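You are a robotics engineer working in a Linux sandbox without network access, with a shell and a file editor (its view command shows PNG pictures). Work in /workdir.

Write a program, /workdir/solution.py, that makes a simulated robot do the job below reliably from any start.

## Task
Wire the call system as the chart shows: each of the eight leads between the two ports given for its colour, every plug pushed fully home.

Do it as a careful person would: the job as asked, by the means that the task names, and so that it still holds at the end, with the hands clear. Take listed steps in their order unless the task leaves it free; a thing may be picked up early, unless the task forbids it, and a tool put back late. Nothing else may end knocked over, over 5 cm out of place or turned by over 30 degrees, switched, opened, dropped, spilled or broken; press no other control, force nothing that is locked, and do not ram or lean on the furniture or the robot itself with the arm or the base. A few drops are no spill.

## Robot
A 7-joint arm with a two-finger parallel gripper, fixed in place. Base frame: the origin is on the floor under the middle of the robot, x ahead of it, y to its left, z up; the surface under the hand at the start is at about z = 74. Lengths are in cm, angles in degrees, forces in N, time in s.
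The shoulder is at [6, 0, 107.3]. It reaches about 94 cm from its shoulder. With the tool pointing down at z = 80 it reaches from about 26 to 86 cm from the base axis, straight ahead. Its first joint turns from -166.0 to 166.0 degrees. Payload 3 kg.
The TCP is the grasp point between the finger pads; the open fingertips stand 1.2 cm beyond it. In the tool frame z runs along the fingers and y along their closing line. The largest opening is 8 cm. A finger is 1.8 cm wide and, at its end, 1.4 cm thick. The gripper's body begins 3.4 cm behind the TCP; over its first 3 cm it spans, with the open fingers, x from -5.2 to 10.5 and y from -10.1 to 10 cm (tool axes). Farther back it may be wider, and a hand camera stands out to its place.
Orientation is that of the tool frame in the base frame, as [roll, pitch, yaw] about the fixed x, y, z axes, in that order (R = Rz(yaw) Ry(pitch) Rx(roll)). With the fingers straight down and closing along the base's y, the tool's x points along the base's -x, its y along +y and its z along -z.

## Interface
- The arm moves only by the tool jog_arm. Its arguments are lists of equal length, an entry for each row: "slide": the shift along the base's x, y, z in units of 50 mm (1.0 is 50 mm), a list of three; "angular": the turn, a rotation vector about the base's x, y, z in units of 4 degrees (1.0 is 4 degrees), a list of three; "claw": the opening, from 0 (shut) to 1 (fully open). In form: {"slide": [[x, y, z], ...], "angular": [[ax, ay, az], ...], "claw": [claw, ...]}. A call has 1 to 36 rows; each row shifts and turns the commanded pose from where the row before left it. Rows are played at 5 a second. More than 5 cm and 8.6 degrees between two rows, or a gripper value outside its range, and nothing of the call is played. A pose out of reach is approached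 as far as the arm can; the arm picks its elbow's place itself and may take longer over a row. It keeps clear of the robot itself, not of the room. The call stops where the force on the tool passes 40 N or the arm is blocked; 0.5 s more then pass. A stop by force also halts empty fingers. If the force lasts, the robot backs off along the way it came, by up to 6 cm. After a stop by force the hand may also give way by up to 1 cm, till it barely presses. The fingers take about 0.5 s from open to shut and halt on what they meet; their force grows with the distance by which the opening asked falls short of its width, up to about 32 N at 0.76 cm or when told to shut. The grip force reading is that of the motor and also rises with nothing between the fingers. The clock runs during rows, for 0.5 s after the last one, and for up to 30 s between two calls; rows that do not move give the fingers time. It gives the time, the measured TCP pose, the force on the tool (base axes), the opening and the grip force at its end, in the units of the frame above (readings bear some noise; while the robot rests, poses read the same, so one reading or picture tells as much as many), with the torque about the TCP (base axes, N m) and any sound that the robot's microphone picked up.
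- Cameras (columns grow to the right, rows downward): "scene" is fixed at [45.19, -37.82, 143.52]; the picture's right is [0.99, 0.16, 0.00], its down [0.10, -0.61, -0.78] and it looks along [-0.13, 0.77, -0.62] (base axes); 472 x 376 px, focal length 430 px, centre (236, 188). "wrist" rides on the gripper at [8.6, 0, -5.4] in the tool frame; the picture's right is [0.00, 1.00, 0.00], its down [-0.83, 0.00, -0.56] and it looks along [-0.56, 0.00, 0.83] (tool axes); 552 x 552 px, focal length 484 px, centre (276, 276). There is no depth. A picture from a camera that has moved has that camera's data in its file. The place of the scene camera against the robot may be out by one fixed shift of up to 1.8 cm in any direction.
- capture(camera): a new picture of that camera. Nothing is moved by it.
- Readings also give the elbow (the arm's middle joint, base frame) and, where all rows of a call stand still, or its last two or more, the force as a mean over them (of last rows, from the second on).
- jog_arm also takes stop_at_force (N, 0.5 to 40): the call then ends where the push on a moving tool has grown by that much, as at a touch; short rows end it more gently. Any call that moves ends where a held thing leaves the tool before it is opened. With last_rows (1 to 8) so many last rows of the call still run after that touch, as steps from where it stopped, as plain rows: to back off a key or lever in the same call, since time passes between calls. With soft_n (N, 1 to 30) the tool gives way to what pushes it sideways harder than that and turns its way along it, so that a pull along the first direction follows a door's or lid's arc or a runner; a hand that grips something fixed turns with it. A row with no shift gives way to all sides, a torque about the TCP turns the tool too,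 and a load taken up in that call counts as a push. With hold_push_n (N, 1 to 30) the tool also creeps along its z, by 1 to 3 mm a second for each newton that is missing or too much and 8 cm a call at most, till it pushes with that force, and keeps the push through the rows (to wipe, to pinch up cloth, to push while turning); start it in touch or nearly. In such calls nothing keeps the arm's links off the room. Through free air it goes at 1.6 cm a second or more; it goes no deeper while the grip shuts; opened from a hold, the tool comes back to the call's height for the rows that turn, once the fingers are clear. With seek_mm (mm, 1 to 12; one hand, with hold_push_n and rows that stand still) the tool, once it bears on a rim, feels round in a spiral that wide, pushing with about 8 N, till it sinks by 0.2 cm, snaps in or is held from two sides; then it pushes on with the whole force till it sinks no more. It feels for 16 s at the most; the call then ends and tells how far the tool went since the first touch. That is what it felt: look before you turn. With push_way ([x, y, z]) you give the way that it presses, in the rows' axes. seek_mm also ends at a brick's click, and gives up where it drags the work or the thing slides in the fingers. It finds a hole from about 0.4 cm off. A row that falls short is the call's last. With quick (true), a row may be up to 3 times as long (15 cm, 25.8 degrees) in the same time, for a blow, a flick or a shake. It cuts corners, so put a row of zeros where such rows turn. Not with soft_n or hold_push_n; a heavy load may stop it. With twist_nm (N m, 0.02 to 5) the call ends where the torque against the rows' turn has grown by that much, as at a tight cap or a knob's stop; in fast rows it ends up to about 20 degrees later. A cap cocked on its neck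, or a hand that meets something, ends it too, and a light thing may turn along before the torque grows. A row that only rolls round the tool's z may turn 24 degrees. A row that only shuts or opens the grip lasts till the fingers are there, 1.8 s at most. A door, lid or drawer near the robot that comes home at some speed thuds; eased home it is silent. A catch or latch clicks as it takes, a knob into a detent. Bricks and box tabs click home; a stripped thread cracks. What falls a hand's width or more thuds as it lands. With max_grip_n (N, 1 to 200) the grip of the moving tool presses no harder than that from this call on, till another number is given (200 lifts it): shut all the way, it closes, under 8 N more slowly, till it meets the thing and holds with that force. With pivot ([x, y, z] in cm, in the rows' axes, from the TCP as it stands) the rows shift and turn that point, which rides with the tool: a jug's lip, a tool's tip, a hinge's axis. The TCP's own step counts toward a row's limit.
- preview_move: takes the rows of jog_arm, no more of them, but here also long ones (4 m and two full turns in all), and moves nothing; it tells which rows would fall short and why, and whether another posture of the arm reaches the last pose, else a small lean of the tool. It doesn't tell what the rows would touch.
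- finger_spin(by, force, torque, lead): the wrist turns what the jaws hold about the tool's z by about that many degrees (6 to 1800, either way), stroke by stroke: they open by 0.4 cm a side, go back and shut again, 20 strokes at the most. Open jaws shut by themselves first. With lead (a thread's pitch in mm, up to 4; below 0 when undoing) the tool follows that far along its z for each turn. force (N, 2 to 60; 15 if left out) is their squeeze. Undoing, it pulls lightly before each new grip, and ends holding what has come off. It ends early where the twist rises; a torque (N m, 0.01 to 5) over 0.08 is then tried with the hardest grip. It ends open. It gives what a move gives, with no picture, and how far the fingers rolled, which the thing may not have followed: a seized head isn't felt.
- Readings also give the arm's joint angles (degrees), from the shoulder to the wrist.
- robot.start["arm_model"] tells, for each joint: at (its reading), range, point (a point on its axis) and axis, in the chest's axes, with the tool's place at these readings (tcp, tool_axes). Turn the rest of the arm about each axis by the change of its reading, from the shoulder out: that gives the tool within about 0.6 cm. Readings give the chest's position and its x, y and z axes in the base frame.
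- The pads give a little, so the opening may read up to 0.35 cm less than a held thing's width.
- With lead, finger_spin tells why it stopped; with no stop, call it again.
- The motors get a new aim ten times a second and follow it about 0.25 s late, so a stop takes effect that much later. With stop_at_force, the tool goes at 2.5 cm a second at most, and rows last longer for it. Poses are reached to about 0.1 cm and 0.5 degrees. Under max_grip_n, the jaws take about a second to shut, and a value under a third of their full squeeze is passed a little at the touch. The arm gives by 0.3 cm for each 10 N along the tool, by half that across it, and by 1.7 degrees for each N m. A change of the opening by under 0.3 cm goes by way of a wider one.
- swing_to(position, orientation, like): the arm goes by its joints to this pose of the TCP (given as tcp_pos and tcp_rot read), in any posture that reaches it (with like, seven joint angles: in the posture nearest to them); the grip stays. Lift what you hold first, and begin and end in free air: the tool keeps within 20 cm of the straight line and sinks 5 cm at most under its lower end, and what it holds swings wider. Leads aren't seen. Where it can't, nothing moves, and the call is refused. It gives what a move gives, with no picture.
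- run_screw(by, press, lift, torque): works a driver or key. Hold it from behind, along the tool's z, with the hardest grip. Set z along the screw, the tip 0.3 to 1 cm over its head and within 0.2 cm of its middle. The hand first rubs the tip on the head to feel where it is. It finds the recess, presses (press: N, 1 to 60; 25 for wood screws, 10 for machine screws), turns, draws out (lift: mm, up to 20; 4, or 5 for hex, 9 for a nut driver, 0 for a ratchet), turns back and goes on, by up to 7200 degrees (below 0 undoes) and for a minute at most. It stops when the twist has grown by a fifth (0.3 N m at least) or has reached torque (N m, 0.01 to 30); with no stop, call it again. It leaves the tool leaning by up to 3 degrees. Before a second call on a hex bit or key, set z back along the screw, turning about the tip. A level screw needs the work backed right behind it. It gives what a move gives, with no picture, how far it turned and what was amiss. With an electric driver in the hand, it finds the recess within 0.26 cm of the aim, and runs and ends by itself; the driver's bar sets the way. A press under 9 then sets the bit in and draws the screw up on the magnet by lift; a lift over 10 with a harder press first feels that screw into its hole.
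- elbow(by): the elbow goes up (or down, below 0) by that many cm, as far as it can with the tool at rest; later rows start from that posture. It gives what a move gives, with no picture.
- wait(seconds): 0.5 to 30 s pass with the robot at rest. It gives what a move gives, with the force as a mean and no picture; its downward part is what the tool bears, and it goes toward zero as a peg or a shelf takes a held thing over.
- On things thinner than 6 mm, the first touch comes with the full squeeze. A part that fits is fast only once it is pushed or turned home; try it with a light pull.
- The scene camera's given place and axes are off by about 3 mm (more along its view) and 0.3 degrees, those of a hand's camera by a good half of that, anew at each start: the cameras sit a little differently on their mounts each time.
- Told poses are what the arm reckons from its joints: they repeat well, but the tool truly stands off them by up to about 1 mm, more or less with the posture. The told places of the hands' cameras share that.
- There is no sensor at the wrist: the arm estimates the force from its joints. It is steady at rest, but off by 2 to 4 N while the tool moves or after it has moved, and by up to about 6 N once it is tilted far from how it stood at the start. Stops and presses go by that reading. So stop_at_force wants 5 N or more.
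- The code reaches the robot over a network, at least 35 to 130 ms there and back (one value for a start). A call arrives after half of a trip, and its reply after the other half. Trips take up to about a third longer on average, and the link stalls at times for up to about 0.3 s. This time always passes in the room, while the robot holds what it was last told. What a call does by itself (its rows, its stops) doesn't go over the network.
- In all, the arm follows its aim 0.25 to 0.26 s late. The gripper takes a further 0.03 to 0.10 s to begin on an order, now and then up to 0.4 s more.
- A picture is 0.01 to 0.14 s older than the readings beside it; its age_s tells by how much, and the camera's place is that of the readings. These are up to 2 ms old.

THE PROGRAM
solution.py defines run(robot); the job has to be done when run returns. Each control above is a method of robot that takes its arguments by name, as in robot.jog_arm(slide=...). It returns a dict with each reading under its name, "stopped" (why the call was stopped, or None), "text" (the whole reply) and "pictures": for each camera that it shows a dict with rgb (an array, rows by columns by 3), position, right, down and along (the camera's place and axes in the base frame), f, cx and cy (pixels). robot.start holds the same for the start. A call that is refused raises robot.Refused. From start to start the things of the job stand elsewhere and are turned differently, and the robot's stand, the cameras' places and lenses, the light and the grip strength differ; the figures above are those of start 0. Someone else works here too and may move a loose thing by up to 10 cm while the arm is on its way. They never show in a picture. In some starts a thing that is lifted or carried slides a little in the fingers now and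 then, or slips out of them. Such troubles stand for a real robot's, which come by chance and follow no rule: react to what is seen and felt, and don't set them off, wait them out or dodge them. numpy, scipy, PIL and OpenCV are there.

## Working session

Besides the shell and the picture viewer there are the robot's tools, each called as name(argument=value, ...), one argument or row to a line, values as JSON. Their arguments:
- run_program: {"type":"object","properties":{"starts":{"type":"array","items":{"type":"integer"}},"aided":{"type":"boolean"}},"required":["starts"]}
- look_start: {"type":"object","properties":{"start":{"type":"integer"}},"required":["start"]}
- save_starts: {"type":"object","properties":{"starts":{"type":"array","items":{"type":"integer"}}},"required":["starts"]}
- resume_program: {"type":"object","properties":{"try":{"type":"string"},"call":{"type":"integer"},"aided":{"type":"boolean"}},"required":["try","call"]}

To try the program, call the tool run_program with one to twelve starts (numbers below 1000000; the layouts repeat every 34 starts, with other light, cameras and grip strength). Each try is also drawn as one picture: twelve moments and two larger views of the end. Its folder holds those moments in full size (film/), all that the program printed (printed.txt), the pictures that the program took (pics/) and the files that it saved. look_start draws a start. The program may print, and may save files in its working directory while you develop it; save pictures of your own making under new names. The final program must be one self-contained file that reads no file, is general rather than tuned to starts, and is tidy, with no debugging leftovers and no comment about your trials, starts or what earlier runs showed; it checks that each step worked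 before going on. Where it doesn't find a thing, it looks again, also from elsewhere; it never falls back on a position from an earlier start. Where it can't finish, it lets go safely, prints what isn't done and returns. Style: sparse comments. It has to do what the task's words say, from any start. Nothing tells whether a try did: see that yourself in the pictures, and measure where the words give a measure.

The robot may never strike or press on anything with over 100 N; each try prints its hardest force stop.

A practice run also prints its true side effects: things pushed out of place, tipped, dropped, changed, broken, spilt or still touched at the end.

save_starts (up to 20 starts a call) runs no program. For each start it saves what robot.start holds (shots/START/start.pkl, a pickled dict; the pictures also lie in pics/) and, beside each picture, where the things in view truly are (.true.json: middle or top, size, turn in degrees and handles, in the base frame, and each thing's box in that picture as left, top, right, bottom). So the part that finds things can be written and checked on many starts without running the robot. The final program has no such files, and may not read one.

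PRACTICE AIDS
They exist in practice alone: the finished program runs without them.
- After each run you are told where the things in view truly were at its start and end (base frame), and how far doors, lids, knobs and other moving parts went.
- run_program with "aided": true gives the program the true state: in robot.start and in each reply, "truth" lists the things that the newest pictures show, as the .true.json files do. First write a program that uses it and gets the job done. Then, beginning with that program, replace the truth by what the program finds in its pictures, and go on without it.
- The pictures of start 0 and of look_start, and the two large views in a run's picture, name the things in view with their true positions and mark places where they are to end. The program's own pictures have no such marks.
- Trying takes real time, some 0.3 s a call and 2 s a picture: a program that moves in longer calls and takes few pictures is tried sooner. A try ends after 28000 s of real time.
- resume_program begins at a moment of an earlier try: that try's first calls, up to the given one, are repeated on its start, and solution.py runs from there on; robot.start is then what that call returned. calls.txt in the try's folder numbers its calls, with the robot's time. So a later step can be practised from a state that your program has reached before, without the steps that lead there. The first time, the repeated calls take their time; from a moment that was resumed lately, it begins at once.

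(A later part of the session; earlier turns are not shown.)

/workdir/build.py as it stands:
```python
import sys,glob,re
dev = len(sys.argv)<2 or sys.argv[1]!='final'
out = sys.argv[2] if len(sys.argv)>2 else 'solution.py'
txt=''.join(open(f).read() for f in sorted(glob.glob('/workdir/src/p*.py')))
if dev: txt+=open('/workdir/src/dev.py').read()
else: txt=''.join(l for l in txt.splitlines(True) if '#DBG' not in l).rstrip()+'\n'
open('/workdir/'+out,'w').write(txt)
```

```bash
cd /workdir && sed -n 236,290p src/p4_job.py && cat src/dev.py && python3 mkexp.py 030_start24 900
```

```text
        arm.grip(gap)
        for attempt in range(6):
            clear = shifted(arm.pose(), back=np.clip(TRAVEL - arm.pose().pos[2], 0, 2.8))
            x, y, z = clear.pos
            ahead = np.clip(-7 - x, 0, 7)
            if arm.feel(clear, *(self.stand([x + ahead, y, h], *angles(clear.axes)) for h in (min(z + 7, CLEAR), CLEAR)), force=8):
                return
            if not arm.reply['stopped'] and arm.pose().pos[2] > 7:
                return self.straighten(swing=True)
            pull = arm.frame.axes.T @ arm.reply['contact_force']
            log('SNAG', arm.pose().pos, pull)  #DBG
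            arm.photo()  #DBG
            if arm.pose().pos[2] > 7:
                arm.feel(shifted(arm.pose(), np.clip(0.5 * pull, -3, 3) * [1, 1, 0]), gap=(0.3, 3)[attempt % 2])

    def take(self, hold, least, most, force=200):
        """Goes to a hold and shuts the fingers. True if what they have is as thick as expected."""
        arm = self.arm
        above, held = shifted(hold.entry, back=4.5), -1
        if (arm.move(self.stand(above.pos, *angles(above.axes)), above, gap=0.3, rest=2)
                and arm.feel(hold.entry, hold.hover, rest=1)):
            arm.grip(hold.gap)
            arm.feel(hold.pose, rest=1)
            if np.linalg.norm(arm.pose().pos - hold.pose.pos) < 0.35:
                held = arm.grip(0, force)
        log('take', held, arm.pose().pos - hold.pose.pos, arm.reply['contact_force'])  #DBG
        if not least < held < most:
            arm.photo()  #DBG
            self.planner.failures.append(hold.pose.pos)
            self.let_go(hold.gap if held >= 0 else arm.gap)
        return least < held < most

    def lay_down(self, colour, port, skew, tilt, behind, height, gap, depth=9):
        """Lowers what is held while drawing it back. The plug comes to face the rack, turned from a plugged twin."""
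        arm = self.arm
        heading = sum(25 * np.sign(PORTS[port][1] - PORTS[name][1]) for name in CHART[colour] if name in self.seated)
        axes = turn(np.clip(heading + skew, -60, 60), tilt)
        start, end = arm.pose().pos, self.free_spot(colour, port, axes, heading, behind, height, depth)
        self.spots[colour].append(end.pos + behind * turn(heading)[:, 0])
        if not arm.feel(shifted(end, [1, 0, start[2] - height]), shifted(end, 0.5 * UP), force=6, step=0.35):
            pos, axes = arm.pose()
            way = start[:2] - pos[:2]
            end = Pose(np.r_[pos[:2] + 2 * way / max(np.linalg.norm(way), 2), height], axes)
        arm.photo()  #DBG
        arm.feel(end, force=10)
        self.let_go(gap)
        return end.pos + behind * turn(heading)[:, 0]

    def plan_tow(self, plug, sights):
        best = NO_HOLD
        for length in (3.5, 10):
            if best.cost > 1:
                middle = trace(sights, plug, length)[0][-1]
                sights = sights + self.look_at(middle)
                line, seen = trace(sights, plug, length + 5)


import pickle, traceback, time
EVENTS, STATE = [], dict(photos=0, time=0, truth=[])
def fmt(x):
    if isinstance(x, np.ndarray): return '[' + ' '.join('%.2f' % v for v in x.ravel()) + ']'
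    if isinstance(x, (float, np.floating)): return '%.2f' % x
    if isinstance(x, (list, tuple)): return '(' + ' '.join(map(fmt, x)) + ')'
    return str(x)
def log(*a):
    with open('log.txt', 'a') as f: f.write('%.0f #%d ' % (STATE['time'], STATE['photos'] - 1) + ' '.join(map(fmt, a)) + '\n')
def event(name, *a):
    EVENTS.append((name, STATE['photos'] - 1, a)); pickle.dump(EVENTS, open('events.pkl', 'wb'))
def log_move(arm, options):
    r = arm.reply; STATE['time'] = r['time']
    if 'out of reach' in r['text']: log('  !reach', arm.pose().pos)
    if (r['stopped'] and 'seek_mm' not in options) or (r.get('heard') and 'snap' not in str(r['heard'])):
        log('  !move', arm.pose().pos, r.get('heard'), r['contact_force'], r['stopped'])
def log_photo(reply):
    STATE['photos'] += 1; STATE['truth'] = reply.get('truth', [])
    if reply.get('heard'): log('  !heard', reply['heard'])
def truths(job, colour):
    fr = job.arm.frame
    return [(fr.from_base(t['centre']), wrap(t['yaw'] + 90 - fr.yaw), t['tilt']) for t in STATE['truth'] if t['name'].startswith(colour + ' plug')]
def truth_near(job, colour, pos):
    t = truths(job, colour)
    return ('truth', min(t, key=lambda t: np.linalg.norm(t[0] - pos))) if t else ''
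def log_held(job, colour, held):
    pos, axes = job.arm.pose(); t = truth_near(job, colour, pos)
    log('held', held, job.arm.reply['finger_gap'], *(['true in hand', (t[1][0] - pos) @ axes, t[1][1:]] if t else []))
def plain(h): return None if h.pose is None else (h.cost, tuple(h.pose), h.gap, tuple(h.hover), tuple(h.entry), h.detail)
def log_pinch(plug, p, line, seen, middle):
    event('pinch', plug.colour, plug.pose, line, seen, plain(p), middle)
    log('pinch', p.cost, *([p.pose.pos, angles(p.pose.axes), 'gap', p.gap, 'head/behind', p.detail, 'entry', (p.entry.pos - p.hover.pos)[:2]] if p.pose else [seen]))
def log_grip(plug, grip):
    event('grip', plain(grip))
    if grip.pose is None: log('grip none'); return
    log('grip', grip.cost, 'rel', (grip.pose.pos - plug.pos) @ plug.axes, 'skew', wrap(angles(grip.pose.axes)[0] - plug.yaw), 'gap', grip.gap, 'lean', grip.detail, 'entry', (grip.entry.pos - grip.hover.pos)[:2])
_run = run
def run(robot):
    try: _run(robot)
    except Exception:
        log(traceback.format_exc()); print(traceback.format_exc()[-200:])
['427', '896.9', 's', 'capture'] 15
```

```bash
cd /workdir && cat src/p1_rack.py src/p2_see.py
```

```text
# ---------------------------------------------------------------- finding the rack

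def find_rack(pictures):
    """Matches the row of dark units, with the leads before it, to a top view. Gives (score, frame)."""
    x, y = np.meshgrid(*[np.arange(-110.0, 111)] * 2, indexing='ij')
    near = (np.hypot(x, y) > 30) & (np.hypot(x, y) < 75)
    layers = []
    for view in map(View, pictures):
        image = np.log(blur(view.rgb.astype(np.float32), 1.0) + 4)
        low, top = (view.sample(image, np.stack([x, y, 0 * x + TABLE + h], -1), np.nan) for h in (0, 6.5))
        seen = low[near & np.isfinite(low[..., 0])]
        if len(seen) < 50:
            continue
        table = np.median(seen[seen.mean(1) >= np.percentile(seen.mean(1), 70)], 0)
        low, top = low - table, top - table
        layers.append([2 * ramp(-top.mean(-1), 0.35, 0.75) - 1, ramp(top[..., 2] - top[..., 0], 0.2, 0.5),
                       2 * ramp(-low.mean(-1), 0.35, 0.75) - 1,
                       ramp(np.ptp(low, axis=-1), 0.25, 0.5) * (low.max(-1) > -0.9)])
    if not layers:
        return -9, None
    maps = (np.nansum(layers, 0) / np.maximum(np.isfinite(layers).sum(0), 1)).astype(np.float32)
    grid = np.stack(np.meshgrid(*[np.arange(-52.0, 53)] * 2, indexing='ij'), -1)
    best = (-9, None)
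    for yaw in np.arange(-180, 180, 1.5):
        axes = turn(yaw)[:2, :2]
        a, u = np.moveaxis(grid @ axes, -1, 0)

        def box(a0, a1, u0, u1):
            return ramp(np.minimum(a - a0, a1 - a), -0.5, 0.5) * ramp(np.minimum(u - u0, u1 - u), -0.5, 0.5)

        def mean(mask):
            return (mask / mask.sum()).astype(np.float32)

        tops = [box(0, depth, u0, u1) for u0, u1, depth, _ in UNITS]
        fronts = sum(box(0, 3, u0, u1) for u0, u1, _, _ in UNITS)
        kernels = [mean(sum(tops)), mean(tops[3]) - mean(box(0, 10, -45, 45) - tops[3]),
                   mean(fronts) - mean(box(-3, 0, -43, 43)) - 0.5 * mean(box(-22, -3, -43, 43)),
                   3 * mean(box(-20, -5, -42, 32))]
        score = sum(cv2.filter2D(m, -1, k, borderType=cv2.BORDER_CONSTANT) for m, k in zip(maps, kernels))
        score[(x * axes[0, 0] + y * axes[1, 0] < 30) | (np.hypot(x, y) > 90)] = -9
        at = np.unravel_index(score.argmax(), score.shape)
        if score[at] > best[0]:
            best = (score[at], Frame(x[at], y[at], yaw))
    return best


def find_ports(view, reach):
    """Pixels of the ports' outlines, sought within reach of where the view's frame puts them."""
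    grey = np.log(view.rgb.astype(np.float32).mean(2) + 8)
    ridges = np.clip(blur(grey, 0.7) - blur(grey, 2.2), -0.15, 0.15)
    step, half = 0.025, 44
    span = round(reach / step)
    u, z = np.meshgrid(*[np.arange(-half - span, half + span + 1) * step] * 2)
    tu, tz = u[span:-span, span:-span], z[span:-span, span:-span]
    scores = {}
    for name, (kind, y) in PORTS.items():
        col, row = view.project(np.array([0, y, PORT_Z])) / view.rgb.shape[0]
        if not (0.05 < col < 0.95 and 0.05 < row < 0.95) or (row > 0.7 and abs(col - 0.5) > 0.27):
            continue
        w, h = KINDS[kind].outline
        off = np.maximum(abs(tu) - w / 2, abs(tz) - h / 2) if h else np.hypot(tu, tz) - w / 2
        template = np.exp(-0.5 * (off / 0.045) ** 2) - 0.45 * np.exp(-0.5 * (off / 0.1) ** 2)
        patch = view.sample(ridges, np.stack([0 * u, y + u, PORT_Z + z], -1), how=cv2.INTER_CUBIC)
        scores[name] = cv2.matchTemplate(patch, template.astype(np.float32), cv2.TM_CCOEFF_NORMED)
    if len(scores) < 2:
        return {}
    joint = blur(sum(cv2.dilate(s, np.ones((9, 9))) for s in scores.values()), 2)
    window = np.zeros_like(joint)
    window[np.unravel_index(joint.argmax(), joint.shape)] = 1
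    window = np.pad(cv2.dilate(window, np.ones((25, 25)))[1:-1, 1:-1], 1)
    found = {}
    for name, s in scores.items():
        r, c = np.unravel_index((s * window).argmax(), s.shape)
        if s[r, c] * window[r, c] > 0.4:
            dz, du = (i - span + 0.5 * np.clip((p - q) / min(p - 2 * m + q, -1e-6), -1, 1)
                      for i, (p, m, q) in ((r, s[r - 1:r + 2, c]), (c, s[r, c - 1:c + 2])))
            found[name] = view.project(np.array([0, PORTS[name][1] + du * step, PORT_Z + dz * step]))
    return found


def find_pads(pictures):
    """Middle column and top row of the two dark finger pads, from pictures with changing background."""
    grey = blur(np.max([p['rgb'].astype(np.float32).mean(2) for p in pictures], 0), 1.0)
    first = int(0.68 * len(grey))
    grey = grey[first:]
    dark = np.percentile(grey, 8)
    count, parts, stats, _ = cv2.connectedComponentsWithStats(
        cv2.morphologyEx((grey < 1.7 * dark).astype(np.uint8), cv2.MORPH_OPEN, np.ones((7, 7))))
    pads = []
    for i in range(1, count):
        _, top, width, height, area = stats[i]
        if top > 8 and 55 < width < 110 and 95 < height < 150 and area > 5000:
            edge = np.flatnonzero(parts[top + 6] == i)[8:-8]
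            profile = np.median(grey[top - 7:top + 8, edge], 1)
            row = top - 7.5 + ramp(profile, profile[-1], profile[0]).sum()
            pads.append((np.nonzero(parts[top + 10:top + 95] == i)[1].mean(), first + row))
    return np.array(sorted(pads)) if len(pads) == 2 else None


def calibrate(frame, sightings, pads, gap):
    """Fits the rack's frame and the hand camera's mounting error to ports and pads. Gives the misfit too."""
    along = np.array(CAMERA_ALONG)
    on_hand = dict(sightings[0][0], position=CAMERA_AT, right=[0, 1, 0], down=np.cross(along, [0, 1, 0]), along=along)
    middles = np.array([[0.5, side * (gap / 2 + 0.45), 0.3] for side in (-1, 1)])
    edges = np.array([[0.77, side * (gap / 2 + 0.6), 1.2] for side in (-1, 1)])

    def unpack(p):
        return Frame(*(frame.origin[:2] + p[:2]), frame.yaw + p[2], TABLE + p[3]), p[4:]

    def port_errors(p):
        return np.concatenate([
            View(picture, *unpack(p)).project(np.array([[0, PORTS[name][1], PORT_Z] for name in found]))
            - list(found.values()) for picture, found in sightings])

    def errors(p):
        parts = [port_errors(p).ravel() / 0.4, p[3:] / [0.06, 0.17, 0.17, 0.25, 0.2, 0.2, 0.2]]
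        if pads is not None:
            view = View(on_hand, BASE, p[4:])
            parts += [(view.project(middles)[:, 0] - pads[:, 0]) / 0.6, (view.project(edges)[:, 1] - pads[:, 1]) / 0.6]
        return np.concatenate(parts)

    p = least_squares(errors, np.zeros(10), loss='cauchy', f_scale=20).x
    p = least_squares(errors, p, loss='soft_l1').x
    return *unpack(p), np.percentile(np.linalg.norm(port_errors(p), axis=1), 75)


# ---------------------------------------------------------------- seeing the leads

WHITE, EMPTY, HIDDEN, SOLID = COLOURS.index('white'), len(COLOURS), len(COLOURS) + 1, -1


def table_colour(pictures):
    pixels = np.concatenate([p['rgb'][:len(p['rgb']) // 2:4, ::4].reshape(-1, 3) for p in pictures]) + 2.0
    pixels = pixels[pixels.sum(1) > np.median(pixels.sum(1))]
    return np.median(pixels / pixels.mean(1, keepdims=True), 0)


def box_corners(*spans):
    return np.array(list(product(*spans)), float)


class Sight(View):
    """A view with, for each pixel, its lead (label) and how surely it shows each colour (maps)."""

    def __init__(self, picture, frame, mount, table):
        super().__init__(picture, frame, mount)
        balanced = (self.rgb / table).astype(np.float32)
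        r, g, b = np.moveaxis(blur(balanced, 0.9) + 6, -1, 0)
        light = (r + g + b) / 3
        across, along = (r - (g + b) / 2) / (3 * light), 0.866 * (g - b) / (3 * light)
        hue, saturation = np.degrees(np.arctan2(along, across)), np.hypot(across, along)
        nearest = np.argmin([abs(wrap(hue - h)) for h, _ in HUES.values()], 0)
        self.maps = {colour: ramp(saturation / full, 0.22, 0.55) * (nearest == i) * ramp(-abs(wrap(hue - h)), -26, -16)
                     for i, (colour, (h, full)) in enumerate(HUES.items())}
        hidden = self.cover([box_corners((-0.15 if height > 1 else -0.8, depth), (u0 - 0.2, u1 + 0.2), (0, height))
                             for u0, u1, depth, height in UNITS + [(-45.5, 45.5, 12, 0.3)]]
                            + [box_corners((x, x + 5), (-TABLE_END - 40, -TABLE_END), (0,)) for x in range(-45, 30, 5)])
        size = len(light)
        hidden[int(0.71 * size):, :int(0.24 * size)] = hidden[int(0.71 * size):, -int(0.24 * size):] = 1
        vivid = cv2.dilate((np.maximum(sum(self.maps.values()), saturation > 0.07) > 0.15).astype(np.uint8), np.ones((5, 5)))

        # White differs from the table mainly by being a little bluer.
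        def background(image, fill):
            small = np.where(vivid | hidden, fill, image)[2::6, 2::6]
            return cv2.resize(blur(median_filter(small, 21, mode='nearest'), 3), image.shape[::-1])

        r, g, b = np.moveaxis(np.log(blur(balanced * (1 - vivid[..., None]), 1.6) + 2), -1, 0)
        blueness = b - (r + g) / 2
        self.light = light / background(light, np.median(light[:size // 2]))
        self.maps['white'] = (ramp(blueness - background(blueness, 0), 0.014, 0.038)
                              * ramp(self.light, 0.55, 0.7) * (1 - vivid))
        stack = np.array([self.maps[colour] for colour in COLOURS])
        self.label = np.where(stack.max(0) > 0.5, stack.argmax(0), EMPTY).astype(np.uint8)
        self.label[hidden > 0] = HIDDEN

    def cover(self, parts, margin=0):
        """The pixels of these convex parts, each given by its corners."""
        mask = np.zeros(self.rgb.shape[:2], np.uint8)
        for corners in parts:
            if self.depth(corners).max() > 1:
                cv2.fillConvexPoly(mask, cv2.convexHull(self.project(corners).clip(-2e4, 2e4).round().astype(np.int32)), 1)
        return cv2.dilate(mask, np.ones((2 * margin + 1,) * 2))

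    def without(self, plugs):
        """The labels with these plugs marked as something in the way."""
        label = self.label.copy()
        for plug in plugs:
            body, boot, tip = plug.outlines()
            label[(self.cover([body, boot, tip], 5) > 0) & (label == COLOURS.index(plug.colour))] = HIDDEN
            label[(self.cover([tip], 8) > 0) & (label == WHITE)] = HIDDEN
        return label

    def evidence(self, colour):
        """How surely each pixel shows the colour, and whether it can tell: other things may be in front."""
        other = (self.label != COLOURS.index(colour)) & (self.label != EMPTY)
        return self.maps[colour].astype(np.float32), 1 - cv2.dilate(other.astype(np.float32), np.ones((5, 5)))


class Plug:
    """A plug's body: its middle, and its turn in degrees with x toward the tip."""

    def __init__(self, colour, pose, quality=0.0):
        self.colour, self.kind, self.pose, self.quality = colour, kind_of(colour), np.array(pose, float), quality
        self.pos, (self.yaw, self.pitch, self.roll) = self.pose[:3], self.pose[3:]
        self.axes = turn(self.yaw, self.pitch, self.roll)

    def at(self, along):
        return self.pos + along * self.axes[:, 0]

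    def outlines(self):
        """Corners of the body, of the boot behind it, and of the tip."""
        length, width, height, tip, outline = self.kind
        angles = np.radians(np.arange(22.5, 360, 45))
        ring = np.stack([np.cos(angles), np.sin(angles)], -1) / np.cos(angles[0])
        section, metal = ring * width / 2, ring * (outline[0] - 0.15) / 2
        if outline[1]:
            section = np.sign(ring) * [width / 2, height / 2] - 0.08 * np.sign(ring) * (abs(ring) < 0.9)
            metal = np.sign(ring) * (np.array(outline) - 0.1) / 2
        end = length / 2
        parts = (((-end, section), (end, section)), ((-end - BOOT, 0.25 * ring), (-end, 0.36 * ring)),
                 ((end, metal), (end + tip, metal)))
        return [self.pos + np.array([(x, *p) for x, cut in part for p in cut]) @ self.axes.T for part in parts]

    def shell(self, boot=1.0):
        """Small solid balls along its edges, like those of clutter; the boot is taken so many times as long."""
        points = np.concatenate([np.linspace(part[8:], part[8:] + stretch * (part[:8] - part[8:]), 10).reshape(-1, 3)
                                 for part, stretch in zip(self.outlines(), (1, boot, 1))])
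        return np.c_[points, np.tile([0.05, SOLID], (len(points), 1))]


def silhouette(view, corners, pixels, softness):
    hull = cv2.convexHull(view.project(corners).astype(np.float32))[:, 0].astype(float)
    edges = np.roll(hull, -1, 0) - hull
    normals = edges[:, ::-1] * [1, -1] / (np.linalg.norm(edges, axis=1, keepdims=True) + 1e-9)
    outside = (normals @ pixels.T - (normals * hull).sum(1, keepdims=True)).max(0)
    return 0.5 - 0.5 * np.tanh(outside / softness)


def fit_plug(sights, guess, spread, twin=None):
    """Fits the plug's silhouette to the sights; spread is how far each part of the pose may leave the guess."""
    plug, upper = guess, guess.outlines()[0][:, 2] > guess.pos[2]
    for fuzz in (0.2, 0.07):
        patches = []
        for sight in sights:
            scale = sight.f / max(sight.depth(plug.pos), 4)
            region = sight.cover([np.concatenate(plug.outlines()[:2])], int(scale * (0.25 + 2 * fuzz)))
            stride = max(1, int(scale * fuzz))
            rows, cols = (i * stride for i in np.nonzero(region[::stride, ::stride]))
            shown, known = sight.evidence(plug.colour)
            pixels, weight = np.stack([cols, rows], -1).astype(float), known[rows, cols]
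            shown = blur(shown, 0.7 * scale * fuzz)[rows, cols]
            if twin:
                weight = weight * (1 - sight.cover(twin.outlines()[:2], int(0.12 * scale))[rows, cols] * (shown > 0.3))
            if len(pixels):
                patches.append((sight, pixels, shown, weight, scale * fuzz, stride / scale))
        if not patches:
            return Plug(plug.colour, plug.pose)

        def models(pose):
            body, boot, tip = Plug(plug.colour, pose).outlines()
            for sight, pixels, shown, _, softness, _ in patches:
                whole, rear = (silhouette(sight, part, pixels, softness) for part in (body, boot))
                if plug.colour == 'white':
                    # Its shaded sides take on the table's tint, and its metal tip may pass for white.
                    top, metal = (silhouette(sight, part, pixels, softness) for part in (body[upper], tip))
                    whole = np.clip(shown, top, np.maximum(whole, metal))
                yield np.maximum(whole, rear)

        def errors(pose):
            return np.concatenate([(model - shown) * weight * size / 0.07
                                   for model, (_, _, shown, weight, _, size) in zip(models(pose), patches)]
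                                  + [(pose - guess.pose) / spread])

        steps = np.array([0.01, 0.01, 0.01, 0.5, 0.5, 1.0])

        def slopes(pose):
            return ((np.array([errors(pose + d) for d in np.diag(steps)]) - errors(pose)) / steps[:, None]).T

        plug = Plug(plug.colour, least_squares(errors, plug.pose, slopes, x_scale=steps, max_nfev=15, ftol=1e-3).x)
    hit = miss = 0
    for model, (_, _, shown, weight, _, size) in zip(models(plug.pose), patches):
        hit += np.sum(model * shown * weight) * size ** 2
        miss += np.sum((model - shown) ** 2 * weight) * size ** 2
    return Plug(plug.colour, plug.pose, hit / (hit + 3 * miss + 0.2 * len(patches)))


def spot_plugs(sights, colour, xs, ys, heights):
    """Likely places of plugs of a colour within the spans xs and ys, best first."""
    step, (length, width) = 0.2, kind_of(colour)[:2]
    x, y = np.meshgrid(np.arange(xs[0] - 3, xs[1] + 3, step), np.arange(ys[0] - 3, ys[1] + 3, step), indexing='ij')
    grid = np.stack(np.meshgrid(*[np.arange(-15, 16) * step] * 2, indexing='ij'), -1)
    images = [np.dstack([(2 * shown - 1) * known, 1.0 * (s.label != HIDDEN)]).astype(np.float32)
              for s in sights for shown, known in [s.evidence(colour)]]
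    best, poses = np.full(x.shape, -9.0), np.zeros(x.shape + (2,))
    for z in heights:
        total = sum(s.sample(image, np.stack([x, y, 0 * x + z], -1)) for s, image in zip(sights, images))
        top = total[..., 0] / np.maximum(total[..., 1], 1)
        for yaw in range(-180, 180, 15) if top.max() > 0.5 else ():
            a, u = np.moveaxis(grid @ turn(yaw)[:2, :2], -1, 0)
            beyond, behind = abs(a) - length / 2, a < 0
            shape = ((1.0, (beyond < -0.1) & (abs(u) < width / 2 - 0.1)),
                     (0.35, behind & (beyond > 0.3) & (beyond < 1.5) & (abs(u) < 0.22)),
                     (-0.25, ~behind & (beyond > 1.0) & (beyond < 1.6) & (abs(u) < 0.5)))
            for side in (u, -u):
                zones = shape + ((-0.25, (beyond < 0) & (abs(side - width / 2 - 0.6) < 0.25)),
                                 (-0.2, behind & (abs(beyond - 1.0) < 0.4) & (abs(abs(u) - 0.9) < 0.2)))
                score = cv2.filter2D(top, -1, sum(w * zone / zone.sum() for w, zone in zones)) - 0.03 * z
                poses[score > best] = z, yaw
                best = np.maximum(best, score)
    best[(x < xs[0]) | (x > xs[1]) | (y < ys[0]) | (y > ys[1])] = -9
    found = []
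    while best.max() > 0.9 and len(found) < 4:
        at = np.unravel_index(best.argmax(), best.shape)
        found.append(Plug(colour, [x[at], y[at], *poses[at], 0, 0], best[at]))
        local = (np.stack([x, y, 0 * x + found[-1].pos[2]], -1) - found[-1].pos) @ found[-1].axes
        best[(abs(local[..., 0]) < 2.2) & (abs(local[..., 1]) < width - 0.25)] = -9
    return found


def trace(sights, plug, length):
    """Follows the cable from a plug's boot. Gives points half a cm apart, and how well each is seen (-1 to 1)."""
    images = []
    for sight in sights:
        own = sight.label == COLOURS.index(plug.colour)
        depth, gap = (cv2.distanceTransform(m.astype(np.uint8), cv2.DIST_L2, 5) for m in (own, sight.label == EMPTY))
        images.append(np.dstack([depth + own - gap, sight.label != HIDDEN]).astype(np.float32))
    bends = np.array(list(product(np.arange(-32, 33, 8), np.arange(-16, 17, 8))), float)
    paths = np.r_[plug.at(-plug.kind.length / 2 - BOOT), 1][None, None]
    headings, scores = np.array([[plug.yaw + 180, -plug.pitch]]), np.zeros(1)
    for _ in range(int(2 * length)):
        headings = headings[:, None] + bends
        yaw, pitch = np.radians(np.moveaxis(headings, -1, 0))
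        points = paths[:, -1:, :3] + 0.5 * np.stack([np.cos(yaw) * np.cos(pitch), np.sin(yaw) * np.cos(pitch), np.sin(pitch)], -1)
        headings[points[..., 2] < 0.2, 1] = 0
        points[..., 2] = np.maximum(points[..., 2], 0.2)
        values = [(np.clip(found[..., 0] * s.depth(points) / s.f / 0.2, -1, 1), found[..., 1])
                  for s, image in zip(sights, images) for found in [s.sample(image, points)]]
        total, views = np.sum(values, 0)
        seen = total / np.maximum(views, min(2, len(sights)))
        scores = (scores[:, None] + seen - (bends ** 2).sum(1) / 40 ** 2 - 0.02 * points[..., 2]).ravel()
        order = np.argsort(-scores)[:1500]
        states = np.c_[points.reshape(-1, 3)[order] / 0.12, headings.reshape(-1, 2)[order] / 12].round()
        keep = order[np.sort(np.unique(states, axis=0, return_index=True)[1])[:150]]
        paths = np.concatenate([paths[keep // len(bends)], np.dstack([points, seen]).reshape(-1, 1, 4)[keep]], 1)
        headings, scores = headings.reshape(-1, 2)[keep], scores[keep]
    return paths[0, :, :3], paths[0, :, 3]


def find_plugs(sights, colour, xs, ys, heights):
    """The plugs of a colour within the spans xs and ys, best first."""
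    spread = np.array([1, 1, 0.3, 30, 8, 8] if len(sights) > 1 else [1, 1, 0.1, 30, 3, 5])

    def settle(spot, twin=None):
        best = None
        for yaw, roll in ((0, 0), (180, 0), (0, 90))[:2 + bool(spot.kind.outline[1] and len(sights) > 1)]:
            plug = fit_plug(sights, Plug(colour, spot.pose + [0, 0, 0, yaw, 0, roll]), spread, twin)
            sunk = max(plug.kind.height / 2 - 0.2 - plug.pos[2], 0)
            plug.quality += 0.15 * (trace(sights, plug, 2.5)[1][1:].mean() - 0.8) - roll / 3000 - 0.3 * sunk
            best = plug if best is None or plug.quality > best.quality else best
            if best.quality > 0.74:
                break
        return best

    spots = spot_plugs(sights, colour, xs, ys, heights)
    plugs = []
    for i, spot in enumerate(spots):
        twins = [p for p in plugs + spots[i + 1:2] if np.linalg.norm(p.pos - spot.pos) < spot.kind.width + 2]
        plug = settle(spot, twins[0] if twins else None)
        if plug.quality > 0.45 and all(np.linalg.norm(plug.pos - p.pos) > 0.8 * plug.kind.height for p in plugs):
            plugs.append(plug)
    return sorted(plugs, key=lambda p: -p.quality)[:2]


def plugs_round(sights, colour, middle, reach):
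    x, y, _ = middle
    return find_plugs(sights, colour, (x - reach, min(x + reach, -0.5)), (y - reach, y + reach), [0.6, 1.2, 1.8, 2.5, 3.3])


def clutter(sights, middle, plugs):
    """Balls that fill the leads round a place, these plugs left out: rows of x, y, z, radius and colour."""
    step = 0.125
    flat = np.arange(-6.5, 6.5, step)
    points = np.stack(np.meshgrid(middle[0] + flat, middle[1] + flat, np.arange(0.2, 6, step), indexing='ij'), -1)
    points = points.reshape(-1, 3)
    points = points[points[:, 0] < 0]
    labels, radii = np.zeros((0, len(points)), np.uint8), np.zeros((0, len(points)))
    for sight in sights:
        label = sight.without(plugs)
        label[(cv2.dilate((label == WHITE).astype(np.uint8), np.ones((5, 5))) > 0) & (label == EMPTY)] = WHITE
        label = np.pad(label, 1, constant_values=HIDDEN)
        inside = sum(cv2.distanceTransform((label == i).astype(np.uint8), cv2.DIST_L2, 5) for i in range(EMPTY))
        cols, rows = (sight.project(points) + 1.5).clip(0, len(label) - 1).astype(int).T
        labels = np.r_[labels, [label[rows, cols]]]
        radii = np.r_[radii, [inside[rows, cols] * sight.depth(points) / sight.f]]
        keep = labels[-1] != EMPTY
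        points, labels, radii = points[keep], labels[:, keep], radii[:, keep]
    balls = []
    for i in range(EMPTY):
        radius = np.where(labels == i, radii, 9).min(0)
        keep = ((labels == i).sum(0) >= 2) & (radius > 0.11)
        balls.append(np.c_[points[keep], np.minimum(radius[keep], 0.55), np.full(keep.sum(), i)])
    return np.concatenate(balls)
```

resume_program(
  try="030_start24",
  call=427,
)

```text
start 24: the program ran to its end; ended at 1338 s after 228 calls; force stops 0; side effects: none; picture: runs/032_start24/film.png
truly, at the start (base frame, cm): white lead middle [42.0, 42.3, 74.3]; white plug middle [52.9, 48.0, 74.6], turned -69.0 degrees; white plug middle [53.6, 43.9, 74.6], turned -73.0 degrees; pink lead middle [39.0, 36.8, 74.3]; pink plug middle [50.5, 38.5, 74.6], turned -94.0 degrees; pink plug middle [51.5, 34.7, 74.6], turned -90.0 degrees; purple lead middle [39.6, 27.0, 74.3]; purple plug middle [51.5, 28.5, 74.6], turned -93.0 degrees; purple plug middle [51.3, 24.1, 74.6], turned -93.0 degrees; green lead middle [37.3, 12.4, 74.4]; green plug middle [47.6, 18.5, 74.6], turned -73.0 degrees; green plug middle [49.6, 14.4, 74.6], turned -72.0 degrees; red lead middle [37.0, 10.4, 74.4]; red plug middle [49.0, 9.0, 74.6], turned -111.0 degrees; red plug middle [47.6, 4.8, 74.6], turned -104.0 degrees; blue lead middle [32.6, -4.6, 74.3]
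truly, at the end (base frame, cm): white lead middle [46.4, 23.5, 75.4]; white plug middle [57.6, 29.1, 77.5], turned -90.0 degrees; white plug middle [57.6, 16.3, 77.5], turned -90.0 degrees; pink lead middle [46.3, 43.9, 75.6]; pink plug middle [57.9, 50.5, 77.5], turned -90.0 degrees; pink plug middle [57.9, 37.5, 77.5], turned -90.0 degrees; purple lead middle [47.9, 33.2, 75.9]; purple plug middle [57.6, 46.0, 77.5], turned -90.0 degrees; purple plug middle [57.6, 20.6, 77.5], turned -90.0 degrees; green lead middle [53.4, 25.6, 77.9]; green plug middle [57.9, 12.1, 77.5], turned 89.0 degrees; green plug middle [57.9, 33.3, 77.5], turned -92.0 degrees; red lead middle [49.4, -8.8, 77.0]; red plug middle [57.5, 3.5, 77.6], turned -91.0 degrees; red plug middle [57.6, -20.9, 77.4], turned -93.0 degrees; blue lead middle [46.3, 0.5, 75.8]
```

```bash
cd /workdir && cut -c1-200 runs/032_start24/log.txt | grep -v ' seat ' | tail -80; cat runs/032_start24/printed.txt
```

```text
0 #-1 calibrated [0.00 -0.06 0.00]
0 #-1 SEATED hub NET 2 1
0 #-1 SEATED power NET 2
0 #-1 SEATED power OUT 1 3
0 #-1 SEATED computer POWER 4
0 #-1 SEATED hub NET 1 5
0 #-1 SEATED computer NET 6
0 #-1 SEATED power OUT 2 7
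0 #-1 SEATED hub POWER 8
0 #-1 SEATED sender SOUND 9
0 #-1 SEATED sound SCREEN 10
0 #-1 SEATED computer SOUND 11
0 #-1 SEATED computer USB 12
0 #-1 SEATED sound USB 13
0 #-1 SEATED computer VIDEO 14
0 #-1 SEATED sender VIDEO 15
0 #-1 order (white pink purple green red blue orange yellow)
921 #7 find green 8 ()
930 #10 not seen close
956 #18 find green 8 ()
966 #21 not seen close
991 #29 find green 8 ()
1001 #32 not seen close
1006 #35 PULL OUT computer SOUND
1006 #35 grip 0.00 rel [-0.46 0.00 1.01] skew 0.00 gap 2.11 lean 6 entry [0.00 0.00]
1015 #35 take 1.09 [-0.06 0.02 -0.01] (1.90 -0.30 1.30)
1018 #35   !move [-4.88 1.44 4.54] pop (1.40 1.20 -0.40) None
1018 #35 pulled True [-4.88 1.44 4.54] 1.09
1060 #35 LIFTED [-23.81 10.29 13.96]
1060 #35 spot -18.00 3.00 hand [-18.50 3.00 1.87] [0.00 6.00] 0.35
1088 #37 find green 1 (([-15.86 16.50 0.60 -150.78] 0.86) ([-24.05 3.69 0.60 108.12] 0.83))
1094 #40 inspect green [-15.96 16.32 0.80 -153.35 -12.29 1.26] 0.85 
1094 #40 grip none
1100 #43 inspect green [-24.05 3.71 0.86 109.17 12.45 4.54] 0.78 
1100 #43 grip 0.00 rel [-0.48 0.10 1.20] skew 0.00 gap 2.11 lean 6 entry [0.00 0.00]
1112 #43 take 1.09 [-0.06 -0.04 0.04] (4.40 0.20 -0.30)
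1126 #44 held [0.35 -0.00 -1.29] 1.09
1132 #44 insert True [-0.14 -0.01 -0.12] it sank and bears again, or is h
1132 #44 SEATED computer SOUND 15
1143 #45 find green 1 (([-16.03 16.33 0.57 -149.30] 0.80))
1149 #48 inspect green [-16.19 16.29 0.93 -147.29 -13.83 3.35] 0.75 
1149 #48 grip none
1155 #51 pinch 0.81 [-9.98 19.43 3.89] [164.07 0.00] gap 1.89 head/behind (164.07 7.60) entry [0.00 0.00]
1170 #51 take 0.36 [-0.09 -0.04 0.03] (0.60 0.90 0.00)
1171 #51 spot -9.00 25.00 hand [-15.89 21.79 1.35] [25.00 0.00] 2.19
1178 #52   !move [-15.90 21.74 1.69] None (1.80 0.60 3.50) stopped in row 2: the force on the tool changed by as much as was asked; the commanded pose now lies on the row's line, as far along as the t
1198 #55 find green 3 (([-15.71 15.32 0.46 -86.87] 0.55))
1206 #58 inspect green [-15.74 15.23 0.55 -86.27 -3.23 -0.65] 0.69 
1206 #58 grip 1.52 rel [-0.05 -0.05 1.01] skew 22.00 gap 2.92 lean 6 entry [-1.40 -2.42]
1213 #61 pinch 0.56 [-16.64 16.99 3.30] [129.73 0.00] gap 1.50 head/behind (129.73 10.10) entry [0.00 0.00]
1226 #61 take 0.36 [0.03 0.03 -0.06] (2.00 1.60 1.60)
1228 #61 spot -15.00 11.00 hand [-24.15 6.73 1.35] [25.00 0.00] 4.03
1258 #65 find green 3 (([-16.25 2.40 0.59 20.34] 0.49))
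1265 #68 inspect green [-16.44 2.30 0.60 20.55 4.12 10.39] 0.58 
1265 #68 grip 0.35 rel [-0.06 0.18 1.00] skew 0.00 gap 2.11 lean 6 entry [1.21 -0.70]
1275 #68 take 1.09 [0.03 -0.01 0.01] (2.00 0.30 -1.40)
1296 #69 held [-0.07 0.00 -1.02] 1.09
1302 #69 insert True [0.05 0.01 0.10] it sank and bears again, or is h
1302 #69 SEATED sound LINE 16
```

View /workdir/runs/032_start24/film.png

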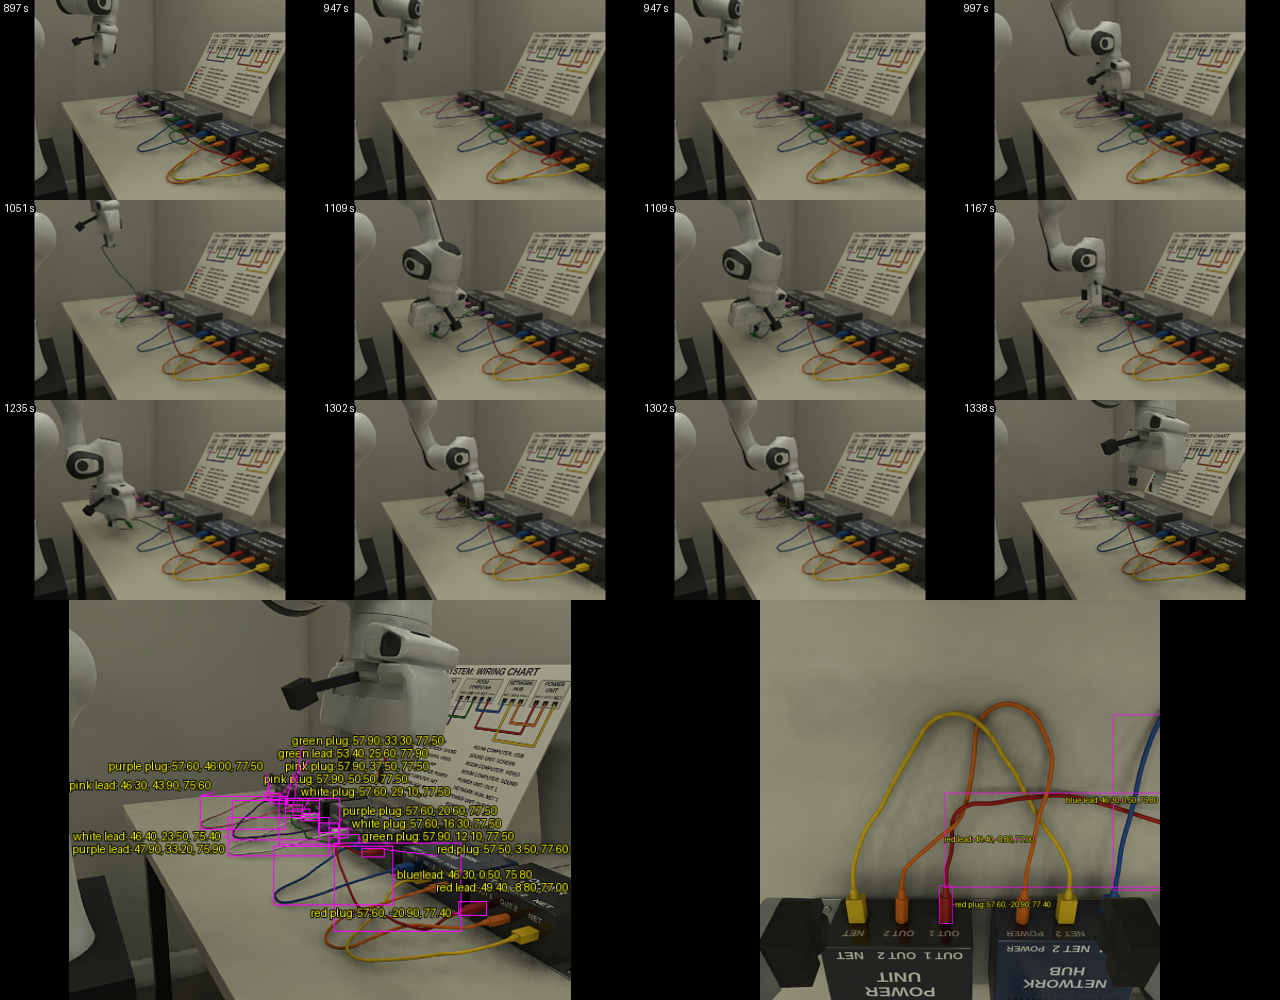

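```bash
cd /workdir && python3 build.py dev
```

```text
(no output)
```

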